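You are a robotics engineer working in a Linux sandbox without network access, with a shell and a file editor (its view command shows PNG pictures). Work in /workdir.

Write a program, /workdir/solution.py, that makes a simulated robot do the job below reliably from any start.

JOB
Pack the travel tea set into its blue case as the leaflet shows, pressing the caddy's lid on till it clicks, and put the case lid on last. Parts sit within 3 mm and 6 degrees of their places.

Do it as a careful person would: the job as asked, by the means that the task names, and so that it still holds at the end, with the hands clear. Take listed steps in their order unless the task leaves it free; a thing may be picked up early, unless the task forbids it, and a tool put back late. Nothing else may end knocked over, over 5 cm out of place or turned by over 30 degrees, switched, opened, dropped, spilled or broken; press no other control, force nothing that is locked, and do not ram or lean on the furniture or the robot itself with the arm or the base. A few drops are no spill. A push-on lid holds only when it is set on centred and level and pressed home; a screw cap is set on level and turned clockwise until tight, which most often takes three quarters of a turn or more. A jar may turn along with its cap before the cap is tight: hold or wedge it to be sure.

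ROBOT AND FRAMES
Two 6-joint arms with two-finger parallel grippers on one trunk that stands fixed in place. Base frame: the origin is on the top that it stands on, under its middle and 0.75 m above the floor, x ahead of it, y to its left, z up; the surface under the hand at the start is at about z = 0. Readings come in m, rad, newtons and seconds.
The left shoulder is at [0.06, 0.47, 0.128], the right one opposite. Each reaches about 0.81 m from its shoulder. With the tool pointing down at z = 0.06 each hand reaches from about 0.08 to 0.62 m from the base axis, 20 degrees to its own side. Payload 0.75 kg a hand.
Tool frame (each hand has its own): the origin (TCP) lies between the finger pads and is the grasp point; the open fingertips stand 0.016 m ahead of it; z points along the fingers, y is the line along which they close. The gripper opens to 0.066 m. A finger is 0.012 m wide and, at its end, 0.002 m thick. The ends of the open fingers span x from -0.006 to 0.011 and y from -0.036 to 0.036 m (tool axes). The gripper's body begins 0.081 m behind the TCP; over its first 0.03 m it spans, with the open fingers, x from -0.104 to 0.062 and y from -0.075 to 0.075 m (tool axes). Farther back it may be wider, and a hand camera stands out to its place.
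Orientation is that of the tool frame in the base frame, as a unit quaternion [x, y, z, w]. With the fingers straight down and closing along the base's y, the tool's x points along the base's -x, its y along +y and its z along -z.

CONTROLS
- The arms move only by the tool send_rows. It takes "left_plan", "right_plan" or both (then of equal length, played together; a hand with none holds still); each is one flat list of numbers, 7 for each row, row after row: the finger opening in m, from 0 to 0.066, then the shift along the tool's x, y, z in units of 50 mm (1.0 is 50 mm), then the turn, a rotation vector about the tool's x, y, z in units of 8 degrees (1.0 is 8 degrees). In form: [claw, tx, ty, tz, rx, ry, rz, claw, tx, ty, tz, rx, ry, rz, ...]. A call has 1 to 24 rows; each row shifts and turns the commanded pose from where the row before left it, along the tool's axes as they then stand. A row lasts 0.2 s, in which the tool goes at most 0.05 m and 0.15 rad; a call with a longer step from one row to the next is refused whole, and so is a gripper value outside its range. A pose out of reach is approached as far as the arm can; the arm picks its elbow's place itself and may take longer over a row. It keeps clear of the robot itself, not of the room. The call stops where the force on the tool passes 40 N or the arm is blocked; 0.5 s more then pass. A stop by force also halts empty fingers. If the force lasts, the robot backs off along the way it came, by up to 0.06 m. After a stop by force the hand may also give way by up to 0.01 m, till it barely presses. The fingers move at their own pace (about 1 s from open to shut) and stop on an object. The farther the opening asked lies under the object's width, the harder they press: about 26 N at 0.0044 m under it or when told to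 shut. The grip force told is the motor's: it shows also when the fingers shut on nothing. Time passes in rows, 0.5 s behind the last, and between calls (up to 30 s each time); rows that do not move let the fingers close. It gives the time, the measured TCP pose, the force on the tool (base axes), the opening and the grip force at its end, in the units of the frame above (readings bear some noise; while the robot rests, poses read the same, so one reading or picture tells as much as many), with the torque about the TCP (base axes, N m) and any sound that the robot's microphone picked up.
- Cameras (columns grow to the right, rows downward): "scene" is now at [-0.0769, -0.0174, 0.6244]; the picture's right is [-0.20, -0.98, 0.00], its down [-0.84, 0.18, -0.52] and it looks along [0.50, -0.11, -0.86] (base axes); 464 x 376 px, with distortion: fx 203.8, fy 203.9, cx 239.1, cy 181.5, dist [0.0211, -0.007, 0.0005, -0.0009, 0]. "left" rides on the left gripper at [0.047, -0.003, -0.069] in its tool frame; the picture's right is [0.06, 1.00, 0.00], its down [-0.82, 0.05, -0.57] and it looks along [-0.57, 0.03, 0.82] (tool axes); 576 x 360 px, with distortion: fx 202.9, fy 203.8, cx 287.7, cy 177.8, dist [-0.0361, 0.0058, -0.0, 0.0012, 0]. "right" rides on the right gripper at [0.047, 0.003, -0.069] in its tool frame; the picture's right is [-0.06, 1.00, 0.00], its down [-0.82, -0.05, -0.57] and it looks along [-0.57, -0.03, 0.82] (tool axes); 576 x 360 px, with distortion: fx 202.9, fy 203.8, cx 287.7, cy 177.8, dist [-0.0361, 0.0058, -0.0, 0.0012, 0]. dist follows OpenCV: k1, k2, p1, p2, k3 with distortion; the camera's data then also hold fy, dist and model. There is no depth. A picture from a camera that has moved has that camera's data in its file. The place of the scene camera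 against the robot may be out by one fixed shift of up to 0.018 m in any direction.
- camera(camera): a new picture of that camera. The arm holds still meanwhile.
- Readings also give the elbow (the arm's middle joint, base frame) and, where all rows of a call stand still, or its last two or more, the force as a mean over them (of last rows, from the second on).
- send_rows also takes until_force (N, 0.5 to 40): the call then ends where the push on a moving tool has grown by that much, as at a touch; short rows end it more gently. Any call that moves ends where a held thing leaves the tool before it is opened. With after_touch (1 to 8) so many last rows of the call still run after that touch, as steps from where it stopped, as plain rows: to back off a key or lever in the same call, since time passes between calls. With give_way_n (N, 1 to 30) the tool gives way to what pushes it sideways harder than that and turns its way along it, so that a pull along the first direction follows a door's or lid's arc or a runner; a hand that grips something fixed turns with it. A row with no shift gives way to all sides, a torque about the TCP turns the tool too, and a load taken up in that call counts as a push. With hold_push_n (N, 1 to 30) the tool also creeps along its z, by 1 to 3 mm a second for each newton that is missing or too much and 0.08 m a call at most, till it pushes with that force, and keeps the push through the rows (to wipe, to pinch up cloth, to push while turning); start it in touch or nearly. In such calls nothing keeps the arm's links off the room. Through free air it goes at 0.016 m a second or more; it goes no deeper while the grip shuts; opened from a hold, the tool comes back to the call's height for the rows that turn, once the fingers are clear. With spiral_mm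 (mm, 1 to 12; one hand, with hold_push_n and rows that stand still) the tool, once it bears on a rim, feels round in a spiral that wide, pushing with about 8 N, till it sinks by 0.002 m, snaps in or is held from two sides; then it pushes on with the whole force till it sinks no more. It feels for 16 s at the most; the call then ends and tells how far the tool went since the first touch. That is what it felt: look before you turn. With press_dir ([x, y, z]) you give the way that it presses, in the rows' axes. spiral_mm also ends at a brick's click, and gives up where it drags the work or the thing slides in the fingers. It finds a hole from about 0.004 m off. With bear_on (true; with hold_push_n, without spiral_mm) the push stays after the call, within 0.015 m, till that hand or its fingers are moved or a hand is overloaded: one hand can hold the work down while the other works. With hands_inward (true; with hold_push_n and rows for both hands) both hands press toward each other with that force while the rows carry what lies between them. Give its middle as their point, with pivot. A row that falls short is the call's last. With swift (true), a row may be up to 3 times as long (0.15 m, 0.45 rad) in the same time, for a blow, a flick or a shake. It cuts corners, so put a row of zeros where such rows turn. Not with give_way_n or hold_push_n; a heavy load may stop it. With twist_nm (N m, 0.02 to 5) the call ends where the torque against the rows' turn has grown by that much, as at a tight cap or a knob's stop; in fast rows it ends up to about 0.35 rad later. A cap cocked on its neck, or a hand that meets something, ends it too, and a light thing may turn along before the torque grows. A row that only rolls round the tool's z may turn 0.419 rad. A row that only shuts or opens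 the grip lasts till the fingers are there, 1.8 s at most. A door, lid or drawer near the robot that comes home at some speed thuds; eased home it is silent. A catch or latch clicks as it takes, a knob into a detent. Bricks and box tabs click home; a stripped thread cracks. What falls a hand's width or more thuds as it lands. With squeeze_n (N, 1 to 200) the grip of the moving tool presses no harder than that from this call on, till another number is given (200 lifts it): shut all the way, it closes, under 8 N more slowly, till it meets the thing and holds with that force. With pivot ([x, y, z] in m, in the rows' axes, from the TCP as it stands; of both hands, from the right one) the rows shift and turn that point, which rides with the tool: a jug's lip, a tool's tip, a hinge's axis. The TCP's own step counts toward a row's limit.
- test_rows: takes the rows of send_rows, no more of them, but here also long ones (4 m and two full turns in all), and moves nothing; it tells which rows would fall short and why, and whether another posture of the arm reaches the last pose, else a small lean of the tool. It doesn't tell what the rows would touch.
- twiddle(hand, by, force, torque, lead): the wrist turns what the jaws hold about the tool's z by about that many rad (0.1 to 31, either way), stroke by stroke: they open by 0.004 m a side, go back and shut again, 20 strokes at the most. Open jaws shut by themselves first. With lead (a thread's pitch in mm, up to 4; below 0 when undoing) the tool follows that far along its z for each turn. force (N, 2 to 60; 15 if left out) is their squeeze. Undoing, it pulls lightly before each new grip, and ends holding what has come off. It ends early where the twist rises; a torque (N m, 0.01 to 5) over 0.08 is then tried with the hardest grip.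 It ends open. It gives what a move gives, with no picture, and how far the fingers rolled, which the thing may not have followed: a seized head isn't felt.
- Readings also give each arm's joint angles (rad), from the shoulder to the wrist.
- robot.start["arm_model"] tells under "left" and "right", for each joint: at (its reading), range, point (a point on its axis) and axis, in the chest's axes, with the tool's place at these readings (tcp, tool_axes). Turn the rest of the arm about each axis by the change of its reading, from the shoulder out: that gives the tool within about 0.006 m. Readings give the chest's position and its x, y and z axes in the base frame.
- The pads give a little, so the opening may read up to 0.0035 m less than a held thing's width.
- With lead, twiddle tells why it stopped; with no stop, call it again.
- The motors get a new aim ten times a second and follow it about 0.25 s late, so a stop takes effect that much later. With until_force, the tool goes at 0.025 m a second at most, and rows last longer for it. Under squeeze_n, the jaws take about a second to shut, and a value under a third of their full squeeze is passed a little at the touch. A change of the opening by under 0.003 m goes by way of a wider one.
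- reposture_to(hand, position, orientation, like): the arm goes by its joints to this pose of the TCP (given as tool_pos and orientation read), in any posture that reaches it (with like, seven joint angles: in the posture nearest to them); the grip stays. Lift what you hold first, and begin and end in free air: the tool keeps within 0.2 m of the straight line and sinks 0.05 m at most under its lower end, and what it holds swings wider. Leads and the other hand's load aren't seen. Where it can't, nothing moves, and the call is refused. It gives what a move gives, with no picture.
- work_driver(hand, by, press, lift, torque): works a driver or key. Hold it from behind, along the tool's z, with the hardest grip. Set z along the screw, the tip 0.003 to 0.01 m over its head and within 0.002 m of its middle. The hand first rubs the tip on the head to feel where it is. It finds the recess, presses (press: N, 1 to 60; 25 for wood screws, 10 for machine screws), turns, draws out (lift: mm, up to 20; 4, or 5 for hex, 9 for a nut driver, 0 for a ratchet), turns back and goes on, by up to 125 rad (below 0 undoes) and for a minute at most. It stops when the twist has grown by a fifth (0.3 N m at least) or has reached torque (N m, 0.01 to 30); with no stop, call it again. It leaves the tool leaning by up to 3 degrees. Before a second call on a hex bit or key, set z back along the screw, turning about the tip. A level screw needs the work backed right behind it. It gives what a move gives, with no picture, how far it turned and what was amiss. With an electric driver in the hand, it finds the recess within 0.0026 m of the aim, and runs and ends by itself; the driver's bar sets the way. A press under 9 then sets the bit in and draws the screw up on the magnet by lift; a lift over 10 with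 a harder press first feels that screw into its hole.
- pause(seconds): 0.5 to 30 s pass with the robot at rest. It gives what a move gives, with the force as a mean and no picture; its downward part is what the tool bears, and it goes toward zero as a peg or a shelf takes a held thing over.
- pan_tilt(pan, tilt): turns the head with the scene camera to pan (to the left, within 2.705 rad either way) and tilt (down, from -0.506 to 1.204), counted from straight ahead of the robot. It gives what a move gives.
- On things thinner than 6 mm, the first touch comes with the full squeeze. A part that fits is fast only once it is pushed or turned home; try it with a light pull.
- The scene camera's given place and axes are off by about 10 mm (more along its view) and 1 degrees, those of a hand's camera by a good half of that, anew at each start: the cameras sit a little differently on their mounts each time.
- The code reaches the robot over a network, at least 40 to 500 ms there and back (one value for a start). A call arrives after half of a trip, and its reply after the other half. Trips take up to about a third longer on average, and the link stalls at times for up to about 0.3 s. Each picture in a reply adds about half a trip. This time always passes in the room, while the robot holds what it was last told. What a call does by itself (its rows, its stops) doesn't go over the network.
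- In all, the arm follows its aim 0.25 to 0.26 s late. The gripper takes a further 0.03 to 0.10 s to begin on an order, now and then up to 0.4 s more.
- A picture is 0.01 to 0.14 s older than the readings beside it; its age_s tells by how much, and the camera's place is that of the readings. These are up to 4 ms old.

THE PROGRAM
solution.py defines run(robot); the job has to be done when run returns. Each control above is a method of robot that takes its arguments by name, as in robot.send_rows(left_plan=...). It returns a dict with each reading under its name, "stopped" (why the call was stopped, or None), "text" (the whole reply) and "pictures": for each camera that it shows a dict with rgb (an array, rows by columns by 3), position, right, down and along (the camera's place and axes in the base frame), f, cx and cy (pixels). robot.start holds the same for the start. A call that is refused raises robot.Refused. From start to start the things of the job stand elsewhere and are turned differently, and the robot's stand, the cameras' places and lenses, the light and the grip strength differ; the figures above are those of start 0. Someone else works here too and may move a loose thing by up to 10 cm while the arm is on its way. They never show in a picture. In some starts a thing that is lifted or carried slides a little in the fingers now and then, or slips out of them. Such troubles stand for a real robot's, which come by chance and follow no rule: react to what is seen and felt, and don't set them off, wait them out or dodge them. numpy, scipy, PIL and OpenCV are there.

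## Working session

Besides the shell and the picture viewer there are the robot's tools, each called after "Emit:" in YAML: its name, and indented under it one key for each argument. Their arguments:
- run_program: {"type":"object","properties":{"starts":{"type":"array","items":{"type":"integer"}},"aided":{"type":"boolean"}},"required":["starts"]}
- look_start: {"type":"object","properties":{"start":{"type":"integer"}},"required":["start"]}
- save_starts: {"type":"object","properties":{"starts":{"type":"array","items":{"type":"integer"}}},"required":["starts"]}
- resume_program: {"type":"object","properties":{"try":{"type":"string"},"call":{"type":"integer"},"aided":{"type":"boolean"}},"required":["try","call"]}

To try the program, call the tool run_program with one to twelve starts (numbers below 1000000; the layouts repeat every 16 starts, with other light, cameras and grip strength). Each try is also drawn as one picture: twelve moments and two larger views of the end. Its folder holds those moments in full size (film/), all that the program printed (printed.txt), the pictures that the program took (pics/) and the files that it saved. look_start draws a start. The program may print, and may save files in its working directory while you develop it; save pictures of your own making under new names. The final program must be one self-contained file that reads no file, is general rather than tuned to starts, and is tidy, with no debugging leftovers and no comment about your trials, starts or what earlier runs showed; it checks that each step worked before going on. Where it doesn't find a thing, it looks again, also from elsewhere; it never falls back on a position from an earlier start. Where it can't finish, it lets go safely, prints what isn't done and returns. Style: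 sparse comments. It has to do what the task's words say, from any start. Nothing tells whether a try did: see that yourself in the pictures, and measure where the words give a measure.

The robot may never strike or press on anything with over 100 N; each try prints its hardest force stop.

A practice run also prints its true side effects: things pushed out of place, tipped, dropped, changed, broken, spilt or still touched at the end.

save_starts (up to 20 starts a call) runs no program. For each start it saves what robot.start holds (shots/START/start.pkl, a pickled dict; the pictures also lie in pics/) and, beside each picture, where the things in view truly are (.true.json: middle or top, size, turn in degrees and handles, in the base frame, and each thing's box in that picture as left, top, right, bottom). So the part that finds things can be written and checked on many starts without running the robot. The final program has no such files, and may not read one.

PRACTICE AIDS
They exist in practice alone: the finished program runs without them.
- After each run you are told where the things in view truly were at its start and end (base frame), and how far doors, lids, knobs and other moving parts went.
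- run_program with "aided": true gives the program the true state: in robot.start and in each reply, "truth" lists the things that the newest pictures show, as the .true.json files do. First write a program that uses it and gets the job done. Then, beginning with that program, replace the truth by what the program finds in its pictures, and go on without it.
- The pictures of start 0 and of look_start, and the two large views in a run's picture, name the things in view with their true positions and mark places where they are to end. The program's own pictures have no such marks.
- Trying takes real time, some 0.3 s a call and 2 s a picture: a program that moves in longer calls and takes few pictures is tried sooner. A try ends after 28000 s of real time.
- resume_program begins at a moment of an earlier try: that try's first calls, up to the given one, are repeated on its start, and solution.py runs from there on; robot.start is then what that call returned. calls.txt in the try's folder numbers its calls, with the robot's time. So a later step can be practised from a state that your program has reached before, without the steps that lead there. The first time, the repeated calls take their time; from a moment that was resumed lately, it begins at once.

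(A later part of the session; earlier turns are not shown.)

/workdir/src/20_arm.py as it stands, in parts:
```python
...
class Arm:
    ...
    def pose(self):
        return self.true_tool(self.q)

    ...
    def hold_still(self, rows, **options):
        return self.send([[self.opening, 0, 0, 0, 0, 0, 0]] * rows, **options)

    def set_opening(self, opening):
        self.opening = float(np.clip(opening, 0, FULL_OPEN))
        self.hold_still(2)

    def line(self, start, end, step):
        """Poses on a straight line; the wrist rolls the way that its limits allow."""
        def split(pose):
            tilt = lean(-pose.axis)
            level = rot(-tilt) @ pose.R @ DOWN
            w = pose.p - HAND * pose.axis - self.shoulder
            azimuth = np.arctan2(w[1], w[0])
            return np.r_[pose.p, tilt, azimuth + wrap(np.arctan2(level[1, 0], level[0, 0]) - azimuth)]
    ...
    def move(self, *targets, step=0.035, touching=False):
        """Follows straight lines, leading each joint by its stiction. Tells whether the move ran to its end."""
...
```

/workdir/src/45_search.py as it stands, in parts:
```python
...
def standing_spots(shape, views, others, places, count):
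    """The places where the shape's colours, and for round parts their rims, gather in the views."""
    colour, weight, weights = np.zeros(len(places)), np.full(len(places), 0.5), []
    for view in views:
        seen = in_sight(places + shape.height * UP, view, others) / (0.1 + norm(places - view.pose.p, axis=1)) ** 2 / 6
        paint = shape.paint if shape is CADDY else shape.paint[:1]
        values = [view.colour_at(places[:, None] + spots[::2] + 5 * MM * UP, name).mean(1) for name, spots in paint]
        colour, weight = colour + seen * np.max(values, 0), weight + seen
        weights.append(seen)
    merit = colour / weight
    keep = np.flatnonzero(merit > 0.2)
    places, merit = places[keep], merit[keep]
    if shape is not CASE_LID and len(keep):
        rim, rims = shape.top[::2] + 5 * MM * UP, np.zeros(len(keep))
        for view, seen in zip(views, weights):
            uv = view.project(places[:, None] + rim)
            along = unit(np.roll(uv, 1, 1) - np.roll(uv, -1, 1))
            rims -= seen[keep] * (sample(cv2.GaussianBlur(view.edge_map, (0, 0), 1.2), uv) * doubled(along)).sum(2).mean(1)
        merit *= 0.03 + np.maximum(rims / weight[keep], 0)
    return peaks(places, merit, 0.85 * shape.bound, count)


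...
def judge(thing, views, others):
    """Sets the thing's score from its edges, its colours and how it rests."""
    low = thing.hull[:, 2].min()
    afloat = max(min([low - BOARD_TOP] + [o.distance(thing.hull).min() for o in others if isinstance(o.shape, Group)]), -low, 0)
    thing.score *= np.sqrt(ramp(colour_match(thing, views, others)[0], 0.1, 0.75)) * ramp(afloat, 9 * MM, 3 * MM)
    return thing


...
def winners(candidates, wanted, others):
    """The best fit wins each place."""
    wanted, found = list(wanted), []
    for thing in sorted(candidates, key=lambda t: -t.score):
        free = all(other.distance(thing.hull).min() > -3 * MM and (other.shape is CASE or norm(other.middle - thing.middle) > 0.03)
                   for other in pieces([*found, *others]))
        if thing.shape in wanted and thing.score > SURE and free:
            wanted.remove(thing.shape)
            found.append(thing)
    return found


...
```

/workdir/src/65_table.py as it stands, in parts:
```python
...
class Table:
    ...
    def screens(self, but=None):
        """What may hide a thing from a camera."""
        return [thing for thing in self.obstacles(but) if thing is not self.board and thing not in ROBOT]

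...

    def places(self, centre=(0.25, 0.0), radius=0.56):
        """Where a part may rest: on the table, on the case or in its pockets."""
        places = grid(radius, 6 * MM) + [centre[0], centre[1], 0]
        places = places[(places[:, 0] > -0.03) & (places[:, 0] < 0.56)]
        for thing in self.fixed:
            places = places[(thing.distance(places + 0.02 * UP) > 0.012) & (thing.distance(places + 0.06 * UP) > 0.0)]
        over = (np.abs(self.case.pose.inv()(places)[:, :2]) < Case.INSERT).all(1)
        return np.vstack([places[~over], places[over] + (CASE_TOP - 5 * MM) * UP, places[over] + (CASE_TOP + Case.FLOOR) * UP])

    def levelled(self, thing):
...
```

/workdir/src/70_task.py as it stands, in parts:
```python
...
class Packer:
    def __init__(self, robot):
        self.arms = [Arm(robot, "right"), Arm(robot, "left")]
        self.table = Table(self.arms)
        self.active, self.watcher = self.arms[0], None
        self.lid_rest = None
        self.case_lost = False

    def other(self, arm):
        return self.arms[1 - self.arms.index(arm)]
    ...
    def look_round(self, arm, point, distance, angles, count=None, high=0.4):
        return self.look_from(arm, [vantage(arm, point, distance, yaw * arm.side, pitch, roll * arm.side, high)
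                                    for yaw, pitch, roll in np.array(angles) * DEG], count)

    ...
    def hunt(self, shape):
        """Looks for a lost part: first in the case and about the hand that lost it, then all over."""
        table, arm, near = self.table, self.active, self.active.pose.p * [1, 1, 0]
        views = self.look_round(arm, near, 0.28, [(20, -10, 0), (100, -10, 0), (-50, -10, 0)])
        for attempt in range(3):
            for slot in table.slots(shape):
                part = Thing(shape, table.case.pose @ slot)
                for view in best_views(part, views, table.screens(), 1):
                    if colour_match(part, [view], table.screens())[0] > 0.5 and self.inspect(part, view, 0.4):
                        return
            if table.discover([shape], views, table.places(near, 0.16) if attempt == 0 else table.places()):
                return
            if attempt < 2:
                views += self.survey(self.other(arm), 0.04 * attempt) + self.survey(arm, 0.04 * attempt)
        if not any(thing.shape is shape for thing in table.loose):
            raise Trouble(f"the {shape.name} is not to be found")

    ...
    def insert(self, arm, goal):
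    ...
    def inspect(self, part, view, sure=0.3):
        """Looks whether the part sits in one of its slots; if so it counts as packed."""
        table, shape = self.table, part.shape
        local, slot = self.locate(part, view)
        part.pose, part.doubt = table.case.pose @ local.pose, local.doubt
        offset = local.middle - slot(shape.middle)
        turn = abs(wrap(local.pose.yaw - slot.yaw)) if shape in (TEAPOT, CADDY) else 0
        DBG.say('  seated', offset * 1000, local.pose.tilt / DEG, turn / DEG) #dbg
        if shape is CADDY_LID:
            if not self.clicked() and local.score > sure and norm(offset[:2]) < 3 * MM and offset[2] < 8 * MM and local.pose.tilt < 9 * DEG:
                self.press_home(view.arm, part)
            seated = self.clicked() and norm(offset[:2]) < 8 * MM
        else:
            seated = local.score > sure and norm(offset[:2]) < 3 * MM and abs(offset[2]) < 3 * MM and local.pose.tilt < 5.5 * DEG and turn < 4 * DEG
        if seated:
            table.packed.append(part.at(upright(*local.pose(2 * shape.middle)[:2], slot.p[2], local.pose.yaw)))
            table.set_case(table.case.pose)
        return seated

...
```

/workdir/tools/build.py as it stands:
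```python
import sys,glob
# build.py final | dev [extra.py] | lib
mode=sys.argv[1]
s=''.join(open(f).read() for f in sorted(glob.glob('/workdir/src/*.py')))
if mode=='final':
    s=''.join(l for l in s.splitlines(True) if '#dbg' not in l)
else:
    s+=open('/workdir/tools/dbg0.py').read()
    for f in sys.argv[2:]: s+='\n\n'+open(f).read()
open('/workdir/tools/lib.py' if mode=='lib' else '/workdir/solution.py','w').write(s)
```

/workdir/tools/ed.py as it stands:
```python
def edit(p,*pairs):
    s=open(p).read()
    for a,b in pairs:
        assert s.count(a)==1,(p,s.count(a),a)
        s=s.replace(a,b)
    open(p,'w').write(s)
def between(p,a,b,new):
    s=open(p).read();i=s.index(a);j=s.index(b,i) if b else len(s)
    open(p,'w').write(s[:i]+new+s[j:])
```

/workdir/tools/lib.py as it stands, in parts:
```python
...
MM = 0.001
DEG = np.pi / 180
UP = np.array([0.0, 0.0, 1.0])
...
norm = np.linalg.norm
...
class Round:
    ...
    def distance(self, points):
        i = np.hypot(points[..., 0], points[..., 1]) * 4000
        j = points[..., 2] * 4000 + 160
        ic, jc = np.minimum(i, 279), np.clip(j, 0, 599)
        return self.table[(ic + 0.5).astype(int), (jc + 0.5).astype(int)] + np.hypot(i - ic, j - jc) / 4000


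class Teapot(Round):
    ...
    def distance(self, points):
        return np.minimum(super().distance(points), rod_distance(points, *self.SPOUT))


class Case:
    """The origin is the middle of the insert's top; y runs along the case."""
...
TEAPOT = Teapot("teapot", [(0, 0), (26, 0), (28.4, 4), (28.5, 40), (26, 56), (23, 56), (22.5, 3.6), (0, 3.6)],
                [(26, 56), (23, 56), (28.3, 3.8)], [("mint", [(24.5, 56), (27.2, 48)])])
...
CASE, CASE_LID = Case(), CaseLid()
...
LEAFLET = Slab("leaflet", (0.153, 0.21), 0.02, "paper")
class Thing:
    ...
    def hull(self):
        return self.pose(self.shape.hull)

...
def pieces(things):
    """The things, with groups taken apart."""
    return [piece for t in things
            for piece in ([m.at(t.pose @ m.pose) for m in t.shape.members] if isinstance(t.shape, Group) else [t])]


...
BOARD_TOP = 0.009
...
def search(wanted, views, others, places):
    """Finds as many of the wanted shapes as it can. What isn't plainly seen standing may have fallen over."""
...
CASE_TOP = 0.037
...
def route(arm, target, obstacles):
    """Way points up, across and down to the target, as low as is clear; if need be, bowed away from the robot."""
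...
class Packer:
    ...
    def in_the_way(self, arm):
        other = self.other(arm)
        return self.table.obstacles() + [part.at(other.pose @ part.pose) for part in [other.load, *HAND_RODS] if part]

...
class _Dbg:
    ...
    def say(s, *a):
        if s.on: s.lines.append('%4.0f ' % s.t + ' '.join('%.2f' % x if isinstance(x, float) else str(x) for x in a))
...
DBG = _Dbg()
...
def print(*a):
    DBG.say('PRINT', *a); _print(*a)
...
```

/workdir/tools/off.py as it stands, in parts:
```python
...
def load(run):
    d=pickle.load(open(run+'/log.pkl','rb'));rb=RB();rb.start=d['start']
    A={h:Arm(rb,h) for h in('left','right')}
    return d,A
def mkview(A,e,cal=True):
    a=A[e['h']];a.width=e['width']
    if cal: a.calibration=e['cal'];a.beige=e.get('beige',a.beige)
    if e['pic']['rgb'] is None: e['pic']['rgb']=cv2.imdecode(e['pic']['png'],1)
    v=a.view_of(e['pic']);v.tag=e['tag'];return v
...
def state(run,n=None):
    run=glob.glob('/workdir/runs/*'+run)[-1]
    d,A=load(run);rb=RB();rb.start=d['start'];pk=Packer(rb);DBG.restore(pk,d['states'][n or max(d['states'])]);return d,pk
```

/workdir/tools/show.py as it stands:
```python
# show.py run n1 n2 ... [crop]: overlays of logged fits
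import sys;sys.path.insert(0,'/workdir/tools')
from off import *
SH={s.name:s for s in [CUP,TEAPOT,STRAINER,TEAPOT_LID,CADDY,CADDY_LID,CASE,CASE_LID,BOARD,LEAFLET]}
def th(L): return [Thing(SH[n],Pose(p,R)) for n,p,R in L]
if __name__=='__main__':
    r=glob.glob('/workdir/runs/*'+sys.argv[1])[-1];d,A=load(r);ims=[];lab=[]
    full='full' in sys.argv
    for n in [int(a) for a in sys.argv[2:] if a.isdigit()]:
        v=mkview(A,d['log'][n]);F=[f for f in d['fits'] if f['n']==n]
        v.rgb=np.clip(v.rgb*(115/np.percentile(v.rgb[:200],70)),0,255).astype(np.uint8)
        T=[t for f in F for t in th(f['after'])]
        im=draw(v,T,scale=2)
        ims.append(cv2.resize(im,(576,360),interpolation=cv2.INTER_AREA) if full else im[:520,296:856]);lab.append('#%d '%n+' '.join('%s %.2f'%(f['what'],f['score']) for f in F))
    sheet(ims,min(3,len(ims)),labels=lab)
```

```bash
cd /workdir && head -60 runs/016_start15/debug.txt; python3 tools/show.py 016_start15 17 18 19 20 21 22 full
```

```text
  15 calibrated 4 0.47
  45 calibrated 10 0.83
  68 calibrated 13 1.41
  68   discover cup:0.59 cup:0.56 cup:0.56 caddy:0.53 caddy lid:0.49 cup:0.45 teapot:0.44 teapot lid:0.43 strainer:0.41
  68 checkpoint 32 teapot
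  68 PLAN teapot at [416.5 222.3   9.4] tilt 0 left cost 0.6 pitch 0 yaw 54->75 direct
 101   #14 look teapot s=0.60 n=95 [-0.3  0.2  0.1] [ 0.2 -0.0  1.0]
 102   #15 look teapot s=0.62 n=191 [ 0.1  0.3 -0.0] [ 0.3 -0.3 -0.0]
 104    free [ 0.6 -0.6 29.1] [ 2.0 -0.1  1.5]
 106    down 21.83 [-0.8 -0.8 22.2] [-0.3 -1.1  3.4]
 107    down 14.55 [ 0.3  0.6 14.6] [ 0.8 -1.3  2.0]
 108    down 7.28 [ 0.6 -0.2  7.0] [ 1.3 -0.2  2.9]
 109    down 0.00 [-0.9  0.6 -0.3] [0.7 0.2 2.6]
 111   grasp error [-1.1  0.8 -1.1] width 55.70 32.50
 112   #16 hand teapot s=0.49 n=60 [-0.3 -0.2  0.7] [-0.1 -0.2 -0.8] [2.9 0.2 6.2]
 115    TEXT stopped in row 12 (left hand): the held thing left the tool; the commanded pose is now the measured one
 115 PRINT the teapot slipped out of the fingers
 120 checkpoint 48 teapot
 134   discover
 166   discover
 193   discover
 193 PRINT the teapot is not to be found
 193 checkpoint 85 teapot
 215   discover
 246   discover
 274   discover
 274 PRINT the teapot is not to be found
 274 checkpoint 122 teapot
 298   discover
 329   discover
 358   discover
 358 PRINT the teapot is not to be found
 358 checkpoint 159 teapot
 382   discover
 413   discover
 441   discover
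 441 PRINT the teapot is not to be found
 441 checkpoint 196 teapot
 465   discover
 497   discover
 523   discover
 523 PRINT the teapot is not to be found
 523 checkpoint 233 teapot
 543   discover
 574   discover
 601   discover
 601 PRINT the teapot is not to be found
 601 checkpoint 270 teapot
 623   discover
 654   discover
 680   discover
 680 PRINT the teapot is not to be found
 695 checkpoint 308 teapot
 708   discover
 741   discover
 770   discover
 770 PRINT the teapot is not to be found
 770 checkpoint 345 teapot
 793   discover
 828   discover
```

View /workdir/v/a.png

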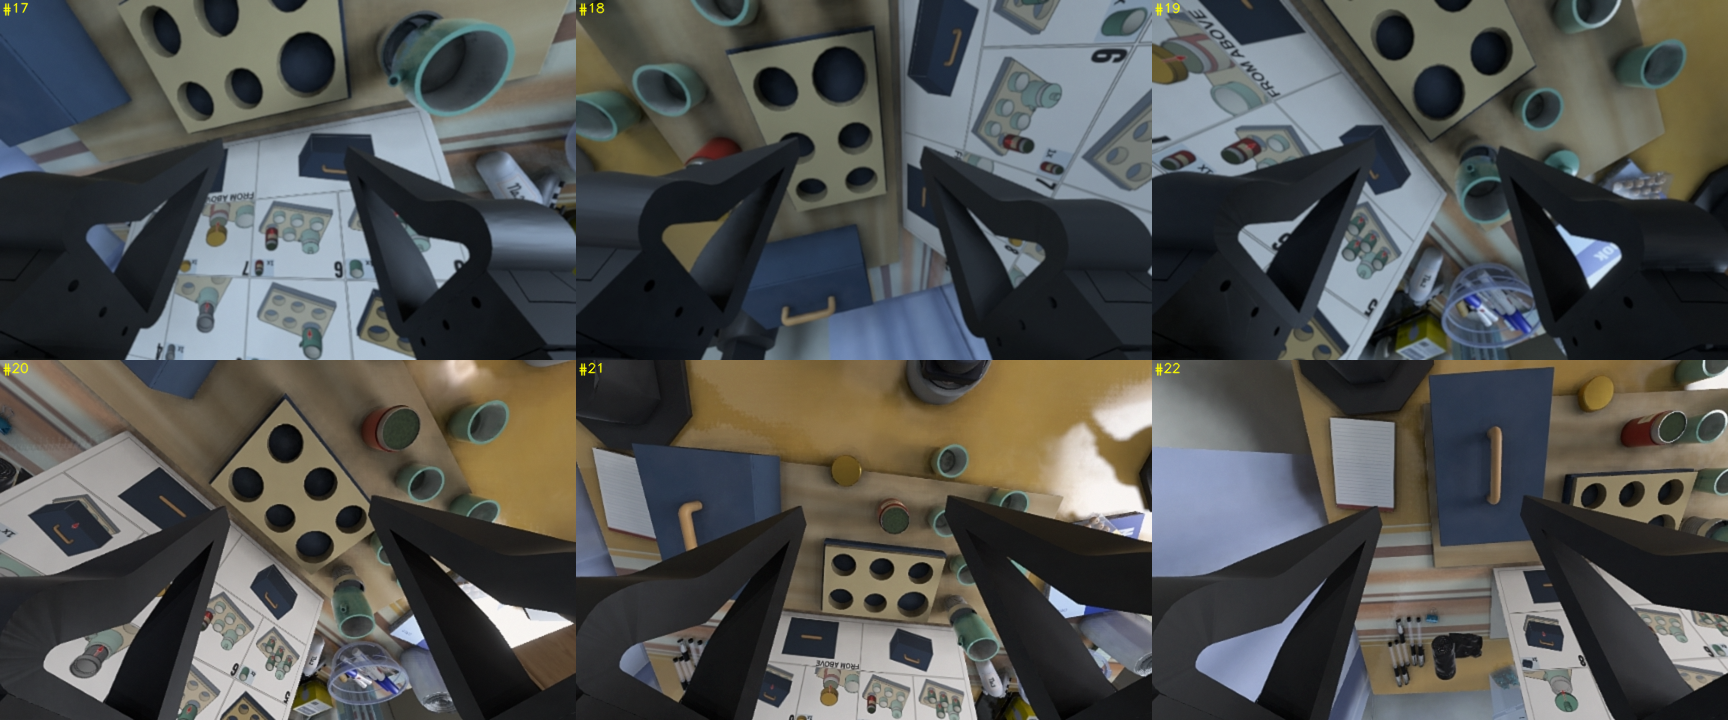

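```bash
cd /workdir && python3 - <<'E'
import glob,re,collections,numpy as np
S=collections.defaultdict(list)
for r in sorted(glob.glob('runs/016*')):
    cur=None
    for l in open(r+'/debug.txt'):
        m=re.search(r'PLAN (.*?) at',l)
        if m: cur=m.group(1)
        m=re.search(r'seated \[(.*)\] (\S+) (\S+)',l)
        if m: S[cur].append([float(x) for x in m.group(1).split()]+[float(m.group(2)),float(m.group(3))])
np.set_printoptions(precision=1,suppress=True,linewidth=200)
for k,v in S.items():
    v=np.array(v);print(k,len(v));print('  xy',np.sort(np.hypot(v[:,0],v[:,1]))[-12:]);print('  z',np.sort(v[:,2]));print('  tilt',np.sort(v[:,3])[-5:],'turn',np.sort(v[:,4])[-6:])
E
grep -h PRINT runs/016*/debug.txt | sed 's/^ *[0-9]* //' | sort | uniq -c | sort -rn | head -30
```

```text
teapot 7
  xy [0.5 0.8 0.8 1.  1.2 1.4 1.5]
  z [-0.5 -0.3 -0.3 -0.2 -0.1 -0.1 -0. ]
  tilt [0.2 0.3 0.3 0.5 0.5] turn [0.2 0.5 0.5 0.6 1.3 1.4]
strainer 7
  xy [0.4 0.8 0.9 1.  1.1 1.2 1.5]
  z [-0.7 -0.4 -0.2 -0.2 -0.1  0.1  0.3]
  tilt [0.1 0.2 0.2 0.2 0.3] turn [0. 0. 0. 0. 0. 0.]
teapot lid 7
  xy [0.4 0.7 0.9 0.9 1.  1.1 1.3]
  z [-2.6 -2.5 -2.4 -2.1 -2.1 -2.1 -1.6]
  tilt [0.1 0.1 0.3 0.3 0.3] turn [0. 0. 0. 0. 0. 0.]
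cup 28
  xy [1.4 1.5 1.5 1.6 1.6 1.6 1.6 1.8 1.9 2.  2.1 2.1]
  z [-2.3 -2.2 -2.  -1.9 -1.9 -1.8 -1.8 -1.8 -1.7 -1.7 -1.6 -1.6 -1.6 -1.6 -1.6 -1.5 -1.5 -1.5 -1.4 -1.4 -1.4 -1.4 -1.4 -1.4 -1.1 -1.1 -0.9 -0.7]
  tilt [0.4 0.5 0.6 0.6 0.7] turn [0. 0. 0. 0. 0. 0.]
caddy 10
  xy [0.2 0.4 0.9 0.9 1.1 1.3 1.3 1.4 1.8 1.9]
  z [-4.4 -3.4 -3.3 -2.9 -2.8 -2.5 -1.9 -1.7 -0.3  0.1]
  tilt [0.8 0.8 0.9 1.  1.2] turn [0.1 0.1 0.1 0.5 0.8 1.4]
caddy lid 7
  xy [0.7 0.8 0.9 0.9 1.2 1.9 2.2]
  z [-2.4 -2.1 -2.  -0.3 -0.1  1.1  2.7]
  tilt [0.2 0.5 0.6 1.  1.4] turn [0. 0. 0. 0. 0. 0.]
case lid 7
  xy [0.4 0.5 0.5 0.8 0.9 0.9 1.2]
  z [-1.3 -1.2 -1.1 -1.1 -1.  -0.8 -0.7]
  tilt [0.3 0.3 0.3 0.3 0.4] turn [0. 0. 0. 0. 0. 0.]
     13 PRINT the teapot is not to be found
      7 PRINT The tea set is packed.
      3 PRINT the caddy does not sit right
      1 PRINT the teapot slipped out of the fingers
      1 PRINT the teapot lid is not where it was
      1 PRINT the strainer is not where it was
      1 PRINT the cup is not where it was
      1 PRINT real 2175 s, cpu 365 s, 225 pictures, 306 calls, t=1206
      1 PRINT real 1400 s, cpu 67 s, 80 pictures, 319 calls, t=696
      1 PRINT real 1380 s, cpu 82 s, 84 pictures, 335 calls, t=711
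      1 PRINT real 1379 s, cpu 85 s, 102 pictures, 411 calls, t=626
      1 PRINT real 1288 s, cpu 85 s, 81 pictures, 308 calls, t=635
      1 PRINT real 1274 s, cpu 77 s, 82 pictures, 303 calls, t=642
      1 PRINT real 1183 s, cpu 67 s, 84 pictures, 314 calls, t=582
      1 PRINT real 1157 s, cpu 71 s, 81 pictures, 306 calls, t=543
      1 PRINT Not packed: teapot, strainer, teapot lid, cup, cup, cup, cup, caddy, caddy lid, case lid
```

```bash
cd /workdir && python3 - <<'E'
import sys;sys.path.insert(0,'tools')
from ed import *
edit('src/45_search.py',
('''    afloat = max(min([low - BOARD_TOP] + [o.distance(thing.hull).min() for o in others if isinstance(o.shape, Group)]), -low, 0)
''','''    afloat = max(min([low - BOARD_TOP] + [o.distance(thing.hull).min() for o in others if o.shape is not LEAFLET]), -low, 0)
'''),
('''        free = all(other.distance(thing.hull).min() > -3 * MM and (other.shape is CASE or norm(other.middle - thing.middle) > 0.03)
''','''        free = all(other.distance(thing.hull).min() > -3 * MM and (other.shape is CASE or norm(other.middle - thing.middle) > 0.024)
'''),
('''    colour, weight, weights = np.zeros(len(places)), np.full(len(places), 0.5), []
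''','''    for other in pieces(others):
        if isinstance(other.shape, Round):
            places = places[norm(places + shape.middle + 5 * MM * UP - other.middle, axis=1) > 0.024]
    colour, weight, weights = np.zeros(len(places)), np.full(len(places), 0.5), []
'''))
edit('src/65_table.py',
('''    def places(self, centre=(0.25, 0.0), radius=0.56):
        """Where a part may rest: on the table, on the case or in its pockets."""
''','''    def places(self, centre=(0.25, 0.0), radius=0.56, dropped=False):
        """Where a part may rest: on the table, on the case, in its pockets or, once dropped, on another part."""
'''),
('''        return np.vstack([places[~over], places[over] + (CASE_TOP - 5 * MM) * UP, places[over] + (CASE_TOP + Case.FLOOR) * UP])
''','''        levels = [places[~over], places[over] + (CASE_TOP - 5 * MM) * UP, places[over] + (CASE_TOP + Case.FLOOR) * UP]
        for thing in self.loose + pieces([self.case])[1:] if dropped else ():
            top = places + (thing.hull[:, 2].max() - 5 * MM) * UP
            levels.append(top[thing.distance(top) < 0.024])
        return np.vstack(levels)
'''))
edit('src/70_task.py',
('''        views = self.look_round(arm, near, 0.28, [(20, -10, 0), (100, -10, 0), (-50, -10, 0)])
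''','''        turn, self.hunts = 25 * (self.hunts % 3), self.hunts + 1
        views = self.look_round(arm, near, 0.28, [(yaw - turn, -10, 0) for yaw in (20, 100, -50)])
'''),
('''table.places(near, 0.16) if attempt == 0 else table.places()):''','''table.places(near, 0.8 if attempt else 0.16, dropped=True)):'''),
('''        self.case_lost = False

    def other''','''        self.case_lost, self.hunts = False, 0

    def other'''),
('''            seated = local.score > sure and norm(offset[:2]) < 3 * MM and abs(offset[2]) < 3 * MM and local.pose.tilt < 5.5 * DEG and turn < 4 * DEG
''','''            down = -7 * MM < offset[2] < 2.5 * MM and local.pose.tilt < 5.5 * DEG
            seated = local.score > sure and norm(offset[:2]) < 4 * MM and down and turn < 4 * DEG
'''))
E
cat > /tmp/t1.py <<'E'
import sys;sys.path.insert(0,'/workdir/tools')
from off import *
d,pk=state('016_start15',48);T=pk.table;A={a.name:a for a in pk.arms}
for ids in ([17],[17,18,19],list(range(17,28))):
    V=[mkview(A,d['log'][i]) for i in ids]
    t0=time.time();P=T.places((.4,.12),.16 if len(ids)<5 else .8,True);F=search([TEAPOT],V,T.screens(),P)
    print(ids,len(P),'%.1fs'%(time.time()-t0),[((f.middle*1000).round(),round(f.pose.tilt/DEG),round(f.score,2)) for f in F],sorted([round(c.score,2) for c in DBG.cands])[::-1][:4])
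E
python3 /tmp/t1.py; python3 tools/tfall.py
```

```text
[17] 2861 0.7s [(array([400.0, 130.0,  84.0]), 0, np.float64(0.59))] [np.float64(0.59), np.float64(0.18), np.float64(0.11), np.float64(0.11)]
[17, 18, 19] 2861 1.6s [(array([400.0, 130.0,  84.0]), 0, np.float64(0.53))] [np.float64(0.53), np.float64(0.19), np.float64(0.1), np.float64(0.03)]
[17, 18, 19, 20, 21, 22, 23, 24, 25, 26, 27] 26338 4.6s [(array([400.0, 130.0,  84.0]), 0, np.float64(0.51))] [np.float64(0.51), np.float64(0.11), np.float64(0.1), np.float64(0.07)]
015_start4 [59] 3.6s [(array([319.0, -58.0,  50.0]), 62, np.float64(0.58))] truth [([0.316, -0.056, 0.05], 62)] [np.float64(0.58), np.float64(0.57), np.float64(0.57), np.float64(0.36)]
015_start4 [60] 3.7s [(array([319.0, -58.0,  49.0]), 62, np.float64(0.44))] truth [([0.316, -0.056, 0.05], 62)] [np.float64(0.55), np.float64(0.44), np.float64(0.44), np.float64(0.43)]
015_start4 [61] 2.1s [(array([329.0, -60.0,  56.0]), 63, np.float64(0.37))] truth [([0.316, -0.056, 0.05], 62)] [np.float64(0.37), np.float64(0.35), np.float64(0.32), np.float64(0.29)]
015_start4 [62, 63, 64] 9.3s [(array([318.0, -59.0,  49.0]), 62, np.float64(0.44))] truth [([0.316, -0.056, 0.05], 62)] [np.float64(0.44), np.float64(0.44), np.float64(0.29), np.float64(0.29)]
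015_start4 [62, 63, 64, 65, 66, 67, 68, 69, 70, 71, 72, 73, 74, 75, 76, 77] 17.6s [(array([318.0, -58.0,  49.0]), 62, np.float64(0.41))] truth [([0.316, -0.056, 0.05], 62)] [np.float64(0.41), np.float64(0.41), np.float64(0.4), np.float64(0.36)]
015_start4 [101] 1.4s [(array([222.0, 120.0,  31.0]), 89, np.float64(0.41))] truth [([0.219, 0.121, 0.031], 88)] [np.float64(0.41), np.float64(0.24), np.float64(0.21), np.float64(0.19)]
015_start4 [102, 103, 104] 4.1s [(array([222.0, 120.0,  29.0]), 88, np.float64(0.41))] truth [([0.219, 0.121, 0.031], 88)] [np.float64(0.41), np.float64(0.35), np.float64(0.33), np.float64(0.31)]
015_start4 [111] 1.8s [(array([222.0, 119.0,  30.0]), 88, np.float64(0.4))] truth [([0.219, 0.121, 0.031], 88)] [np.float64(0.4), np.float64(0.34), np.float64(0.28), np.float64(0.28)]
015_start4 [112] 1.3s [(array([226.0, 138.0,  34.0]), 96, np.float64(0.29))] truth [([0.219, 0.121, 0.031], 88)] [np.float64(0.29), np.float64(0.29), np.float64(0.28), np.float64(0.22)]
015_start4 [113] 1.0s [(array([226.0, 121.0,  25.0]), 82, np.float64(0.33))] truth [([0.219, 0.121, 0.031], 88)] [np.float64(0.33), np.float64(0.27), np.float64(0.24), np.float64(0.18)]
015_start4 [114, 115, 116] 4.3s [(array([223.0, 120.0,  31.0]), 85, np.float64(0.42))] truth [([0.219, 0.121, 0.031], 88)] [np.float64(0.53), np.float64(0.42), np.float64(0.35), np.float64(0.34)]
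015_start4 [117] 1.6s [(array([379.0,  83.0,  61.0]), 14, np.float64(0.36))] truth [([0.219, 0.121, 0.031], 88)] [np.float64(0.36), np.float64(0.32), np.float64(0.31), np.float64(0.29)]
015_start4 [118] 2.1s [(array([221.0, 120.0,  31.0]), 88, np.float64(0.5))] truth [([0.219, 0.121, 0.031], 88)] [np.float64(0.5), np.float64(0.49), np.float64(0.27), np.float64(0.13)]
015_start4 [119] 1.8s [(array([246.0, 115.0,  29.0]), 119, np.float64(0.34))] truth [([0.219, 0.121, 0.031], 88)] [np.float64(0.34), np.float64(0.32), np.float64(0.31), np.float64(0.29)]
015_start4 [121, 122, 123] 4.3s [(array([222.0, 120.0,  28.0]), 91, np.float64(0.37))] truth [([0.219, 0.121, 0.031], 88)] [np.float64(0.54), np.float64(0.37), np.float64(0.31), np.float64(0.31)]
015_start4 [124] 1.8s [(array([227.0, 142.0,  24.0]), 84, np.float64(0.38))] truth [([0.219, 0.121, 0.031], 88)] [np.float64(0.38), np.float64(0.36), np.float64(0.32), np.float64(0.3)]
015_start4 [125] 2.0s [(array([221.0, 120.0,  31.0]), 88, np.float64(0.48))] truth [([0.219, 0.121, 0.031], 88)] [np.float64(0.48), np.float64(0.48), np.float64(0.16), np.float64(0.13)]
015_start5 [61, 62, 63] 4.4s [(array([ 383.0, -231.0,   27.0]), 91, np.float64(0.42))] truth [([0.384, -0.228, 0.032], 90)] [np.float64(0.42), np.float64(0.42), np.float64(0.39), np.float64(0.17)]
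015_start5 [64] 2.5s [(array([ 377.0, -221.0,   31.0]), 91, np.float64(0.53))] truth [([0.384, -0.228, 0.032], 90)] [np.float64(0.53), np.float64(0.53), np.float64(0.22), np.float64(0.21)]
```

```bash
cd /workdir && cat > tools/hook_drop.py <<'E'
# dev only: drops parts on their way, to exercise the recovery
TRIES = 8
_go = Packer.go
def go(self, arm, target):
    if not hasattr(self, 'rng'):
        self.rng = np.random.default_rng(int(abs(self.table.case.pose.p[0]) * 1e7) % 100000 + SEED); self.dropped = set()
    k = len(self.table.packed)
    if arm.load and k not in self.dropped:
        self.dropped.add(k)
        if self.rng.random() < ODDS.get(arm.load.shape.name, 0.5):
            ways = route(arm, target, self.in_the_way(arm)); f = self.rng.uniform(0.15, 0.95)
            across = arm.line(ways[0], ways[-2], 0.005)
            arm.move(ways[0], across[int(f * len(across))], step=0.025)
            DBG.say('DROP', arm.load.shape.name, f, (arm.pose @ arm.load.pose).p * 1000)
            arm.set_opening(arm.width + 0.009); arm.hold_still(2); arm.set_opening(0)
    _go(self, arm, target)
Packer.go = go
SEED = 0
ODDS = {'cup': 0.3}
E
python3 tools/build.py dev tools/hook_drop.py && python3 tools/undef.py 2>&1 | tail -3
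```

```text
unused globals ['Post', '_', 'Handling']
unused methods ['restore']
unknown attrs set()
```

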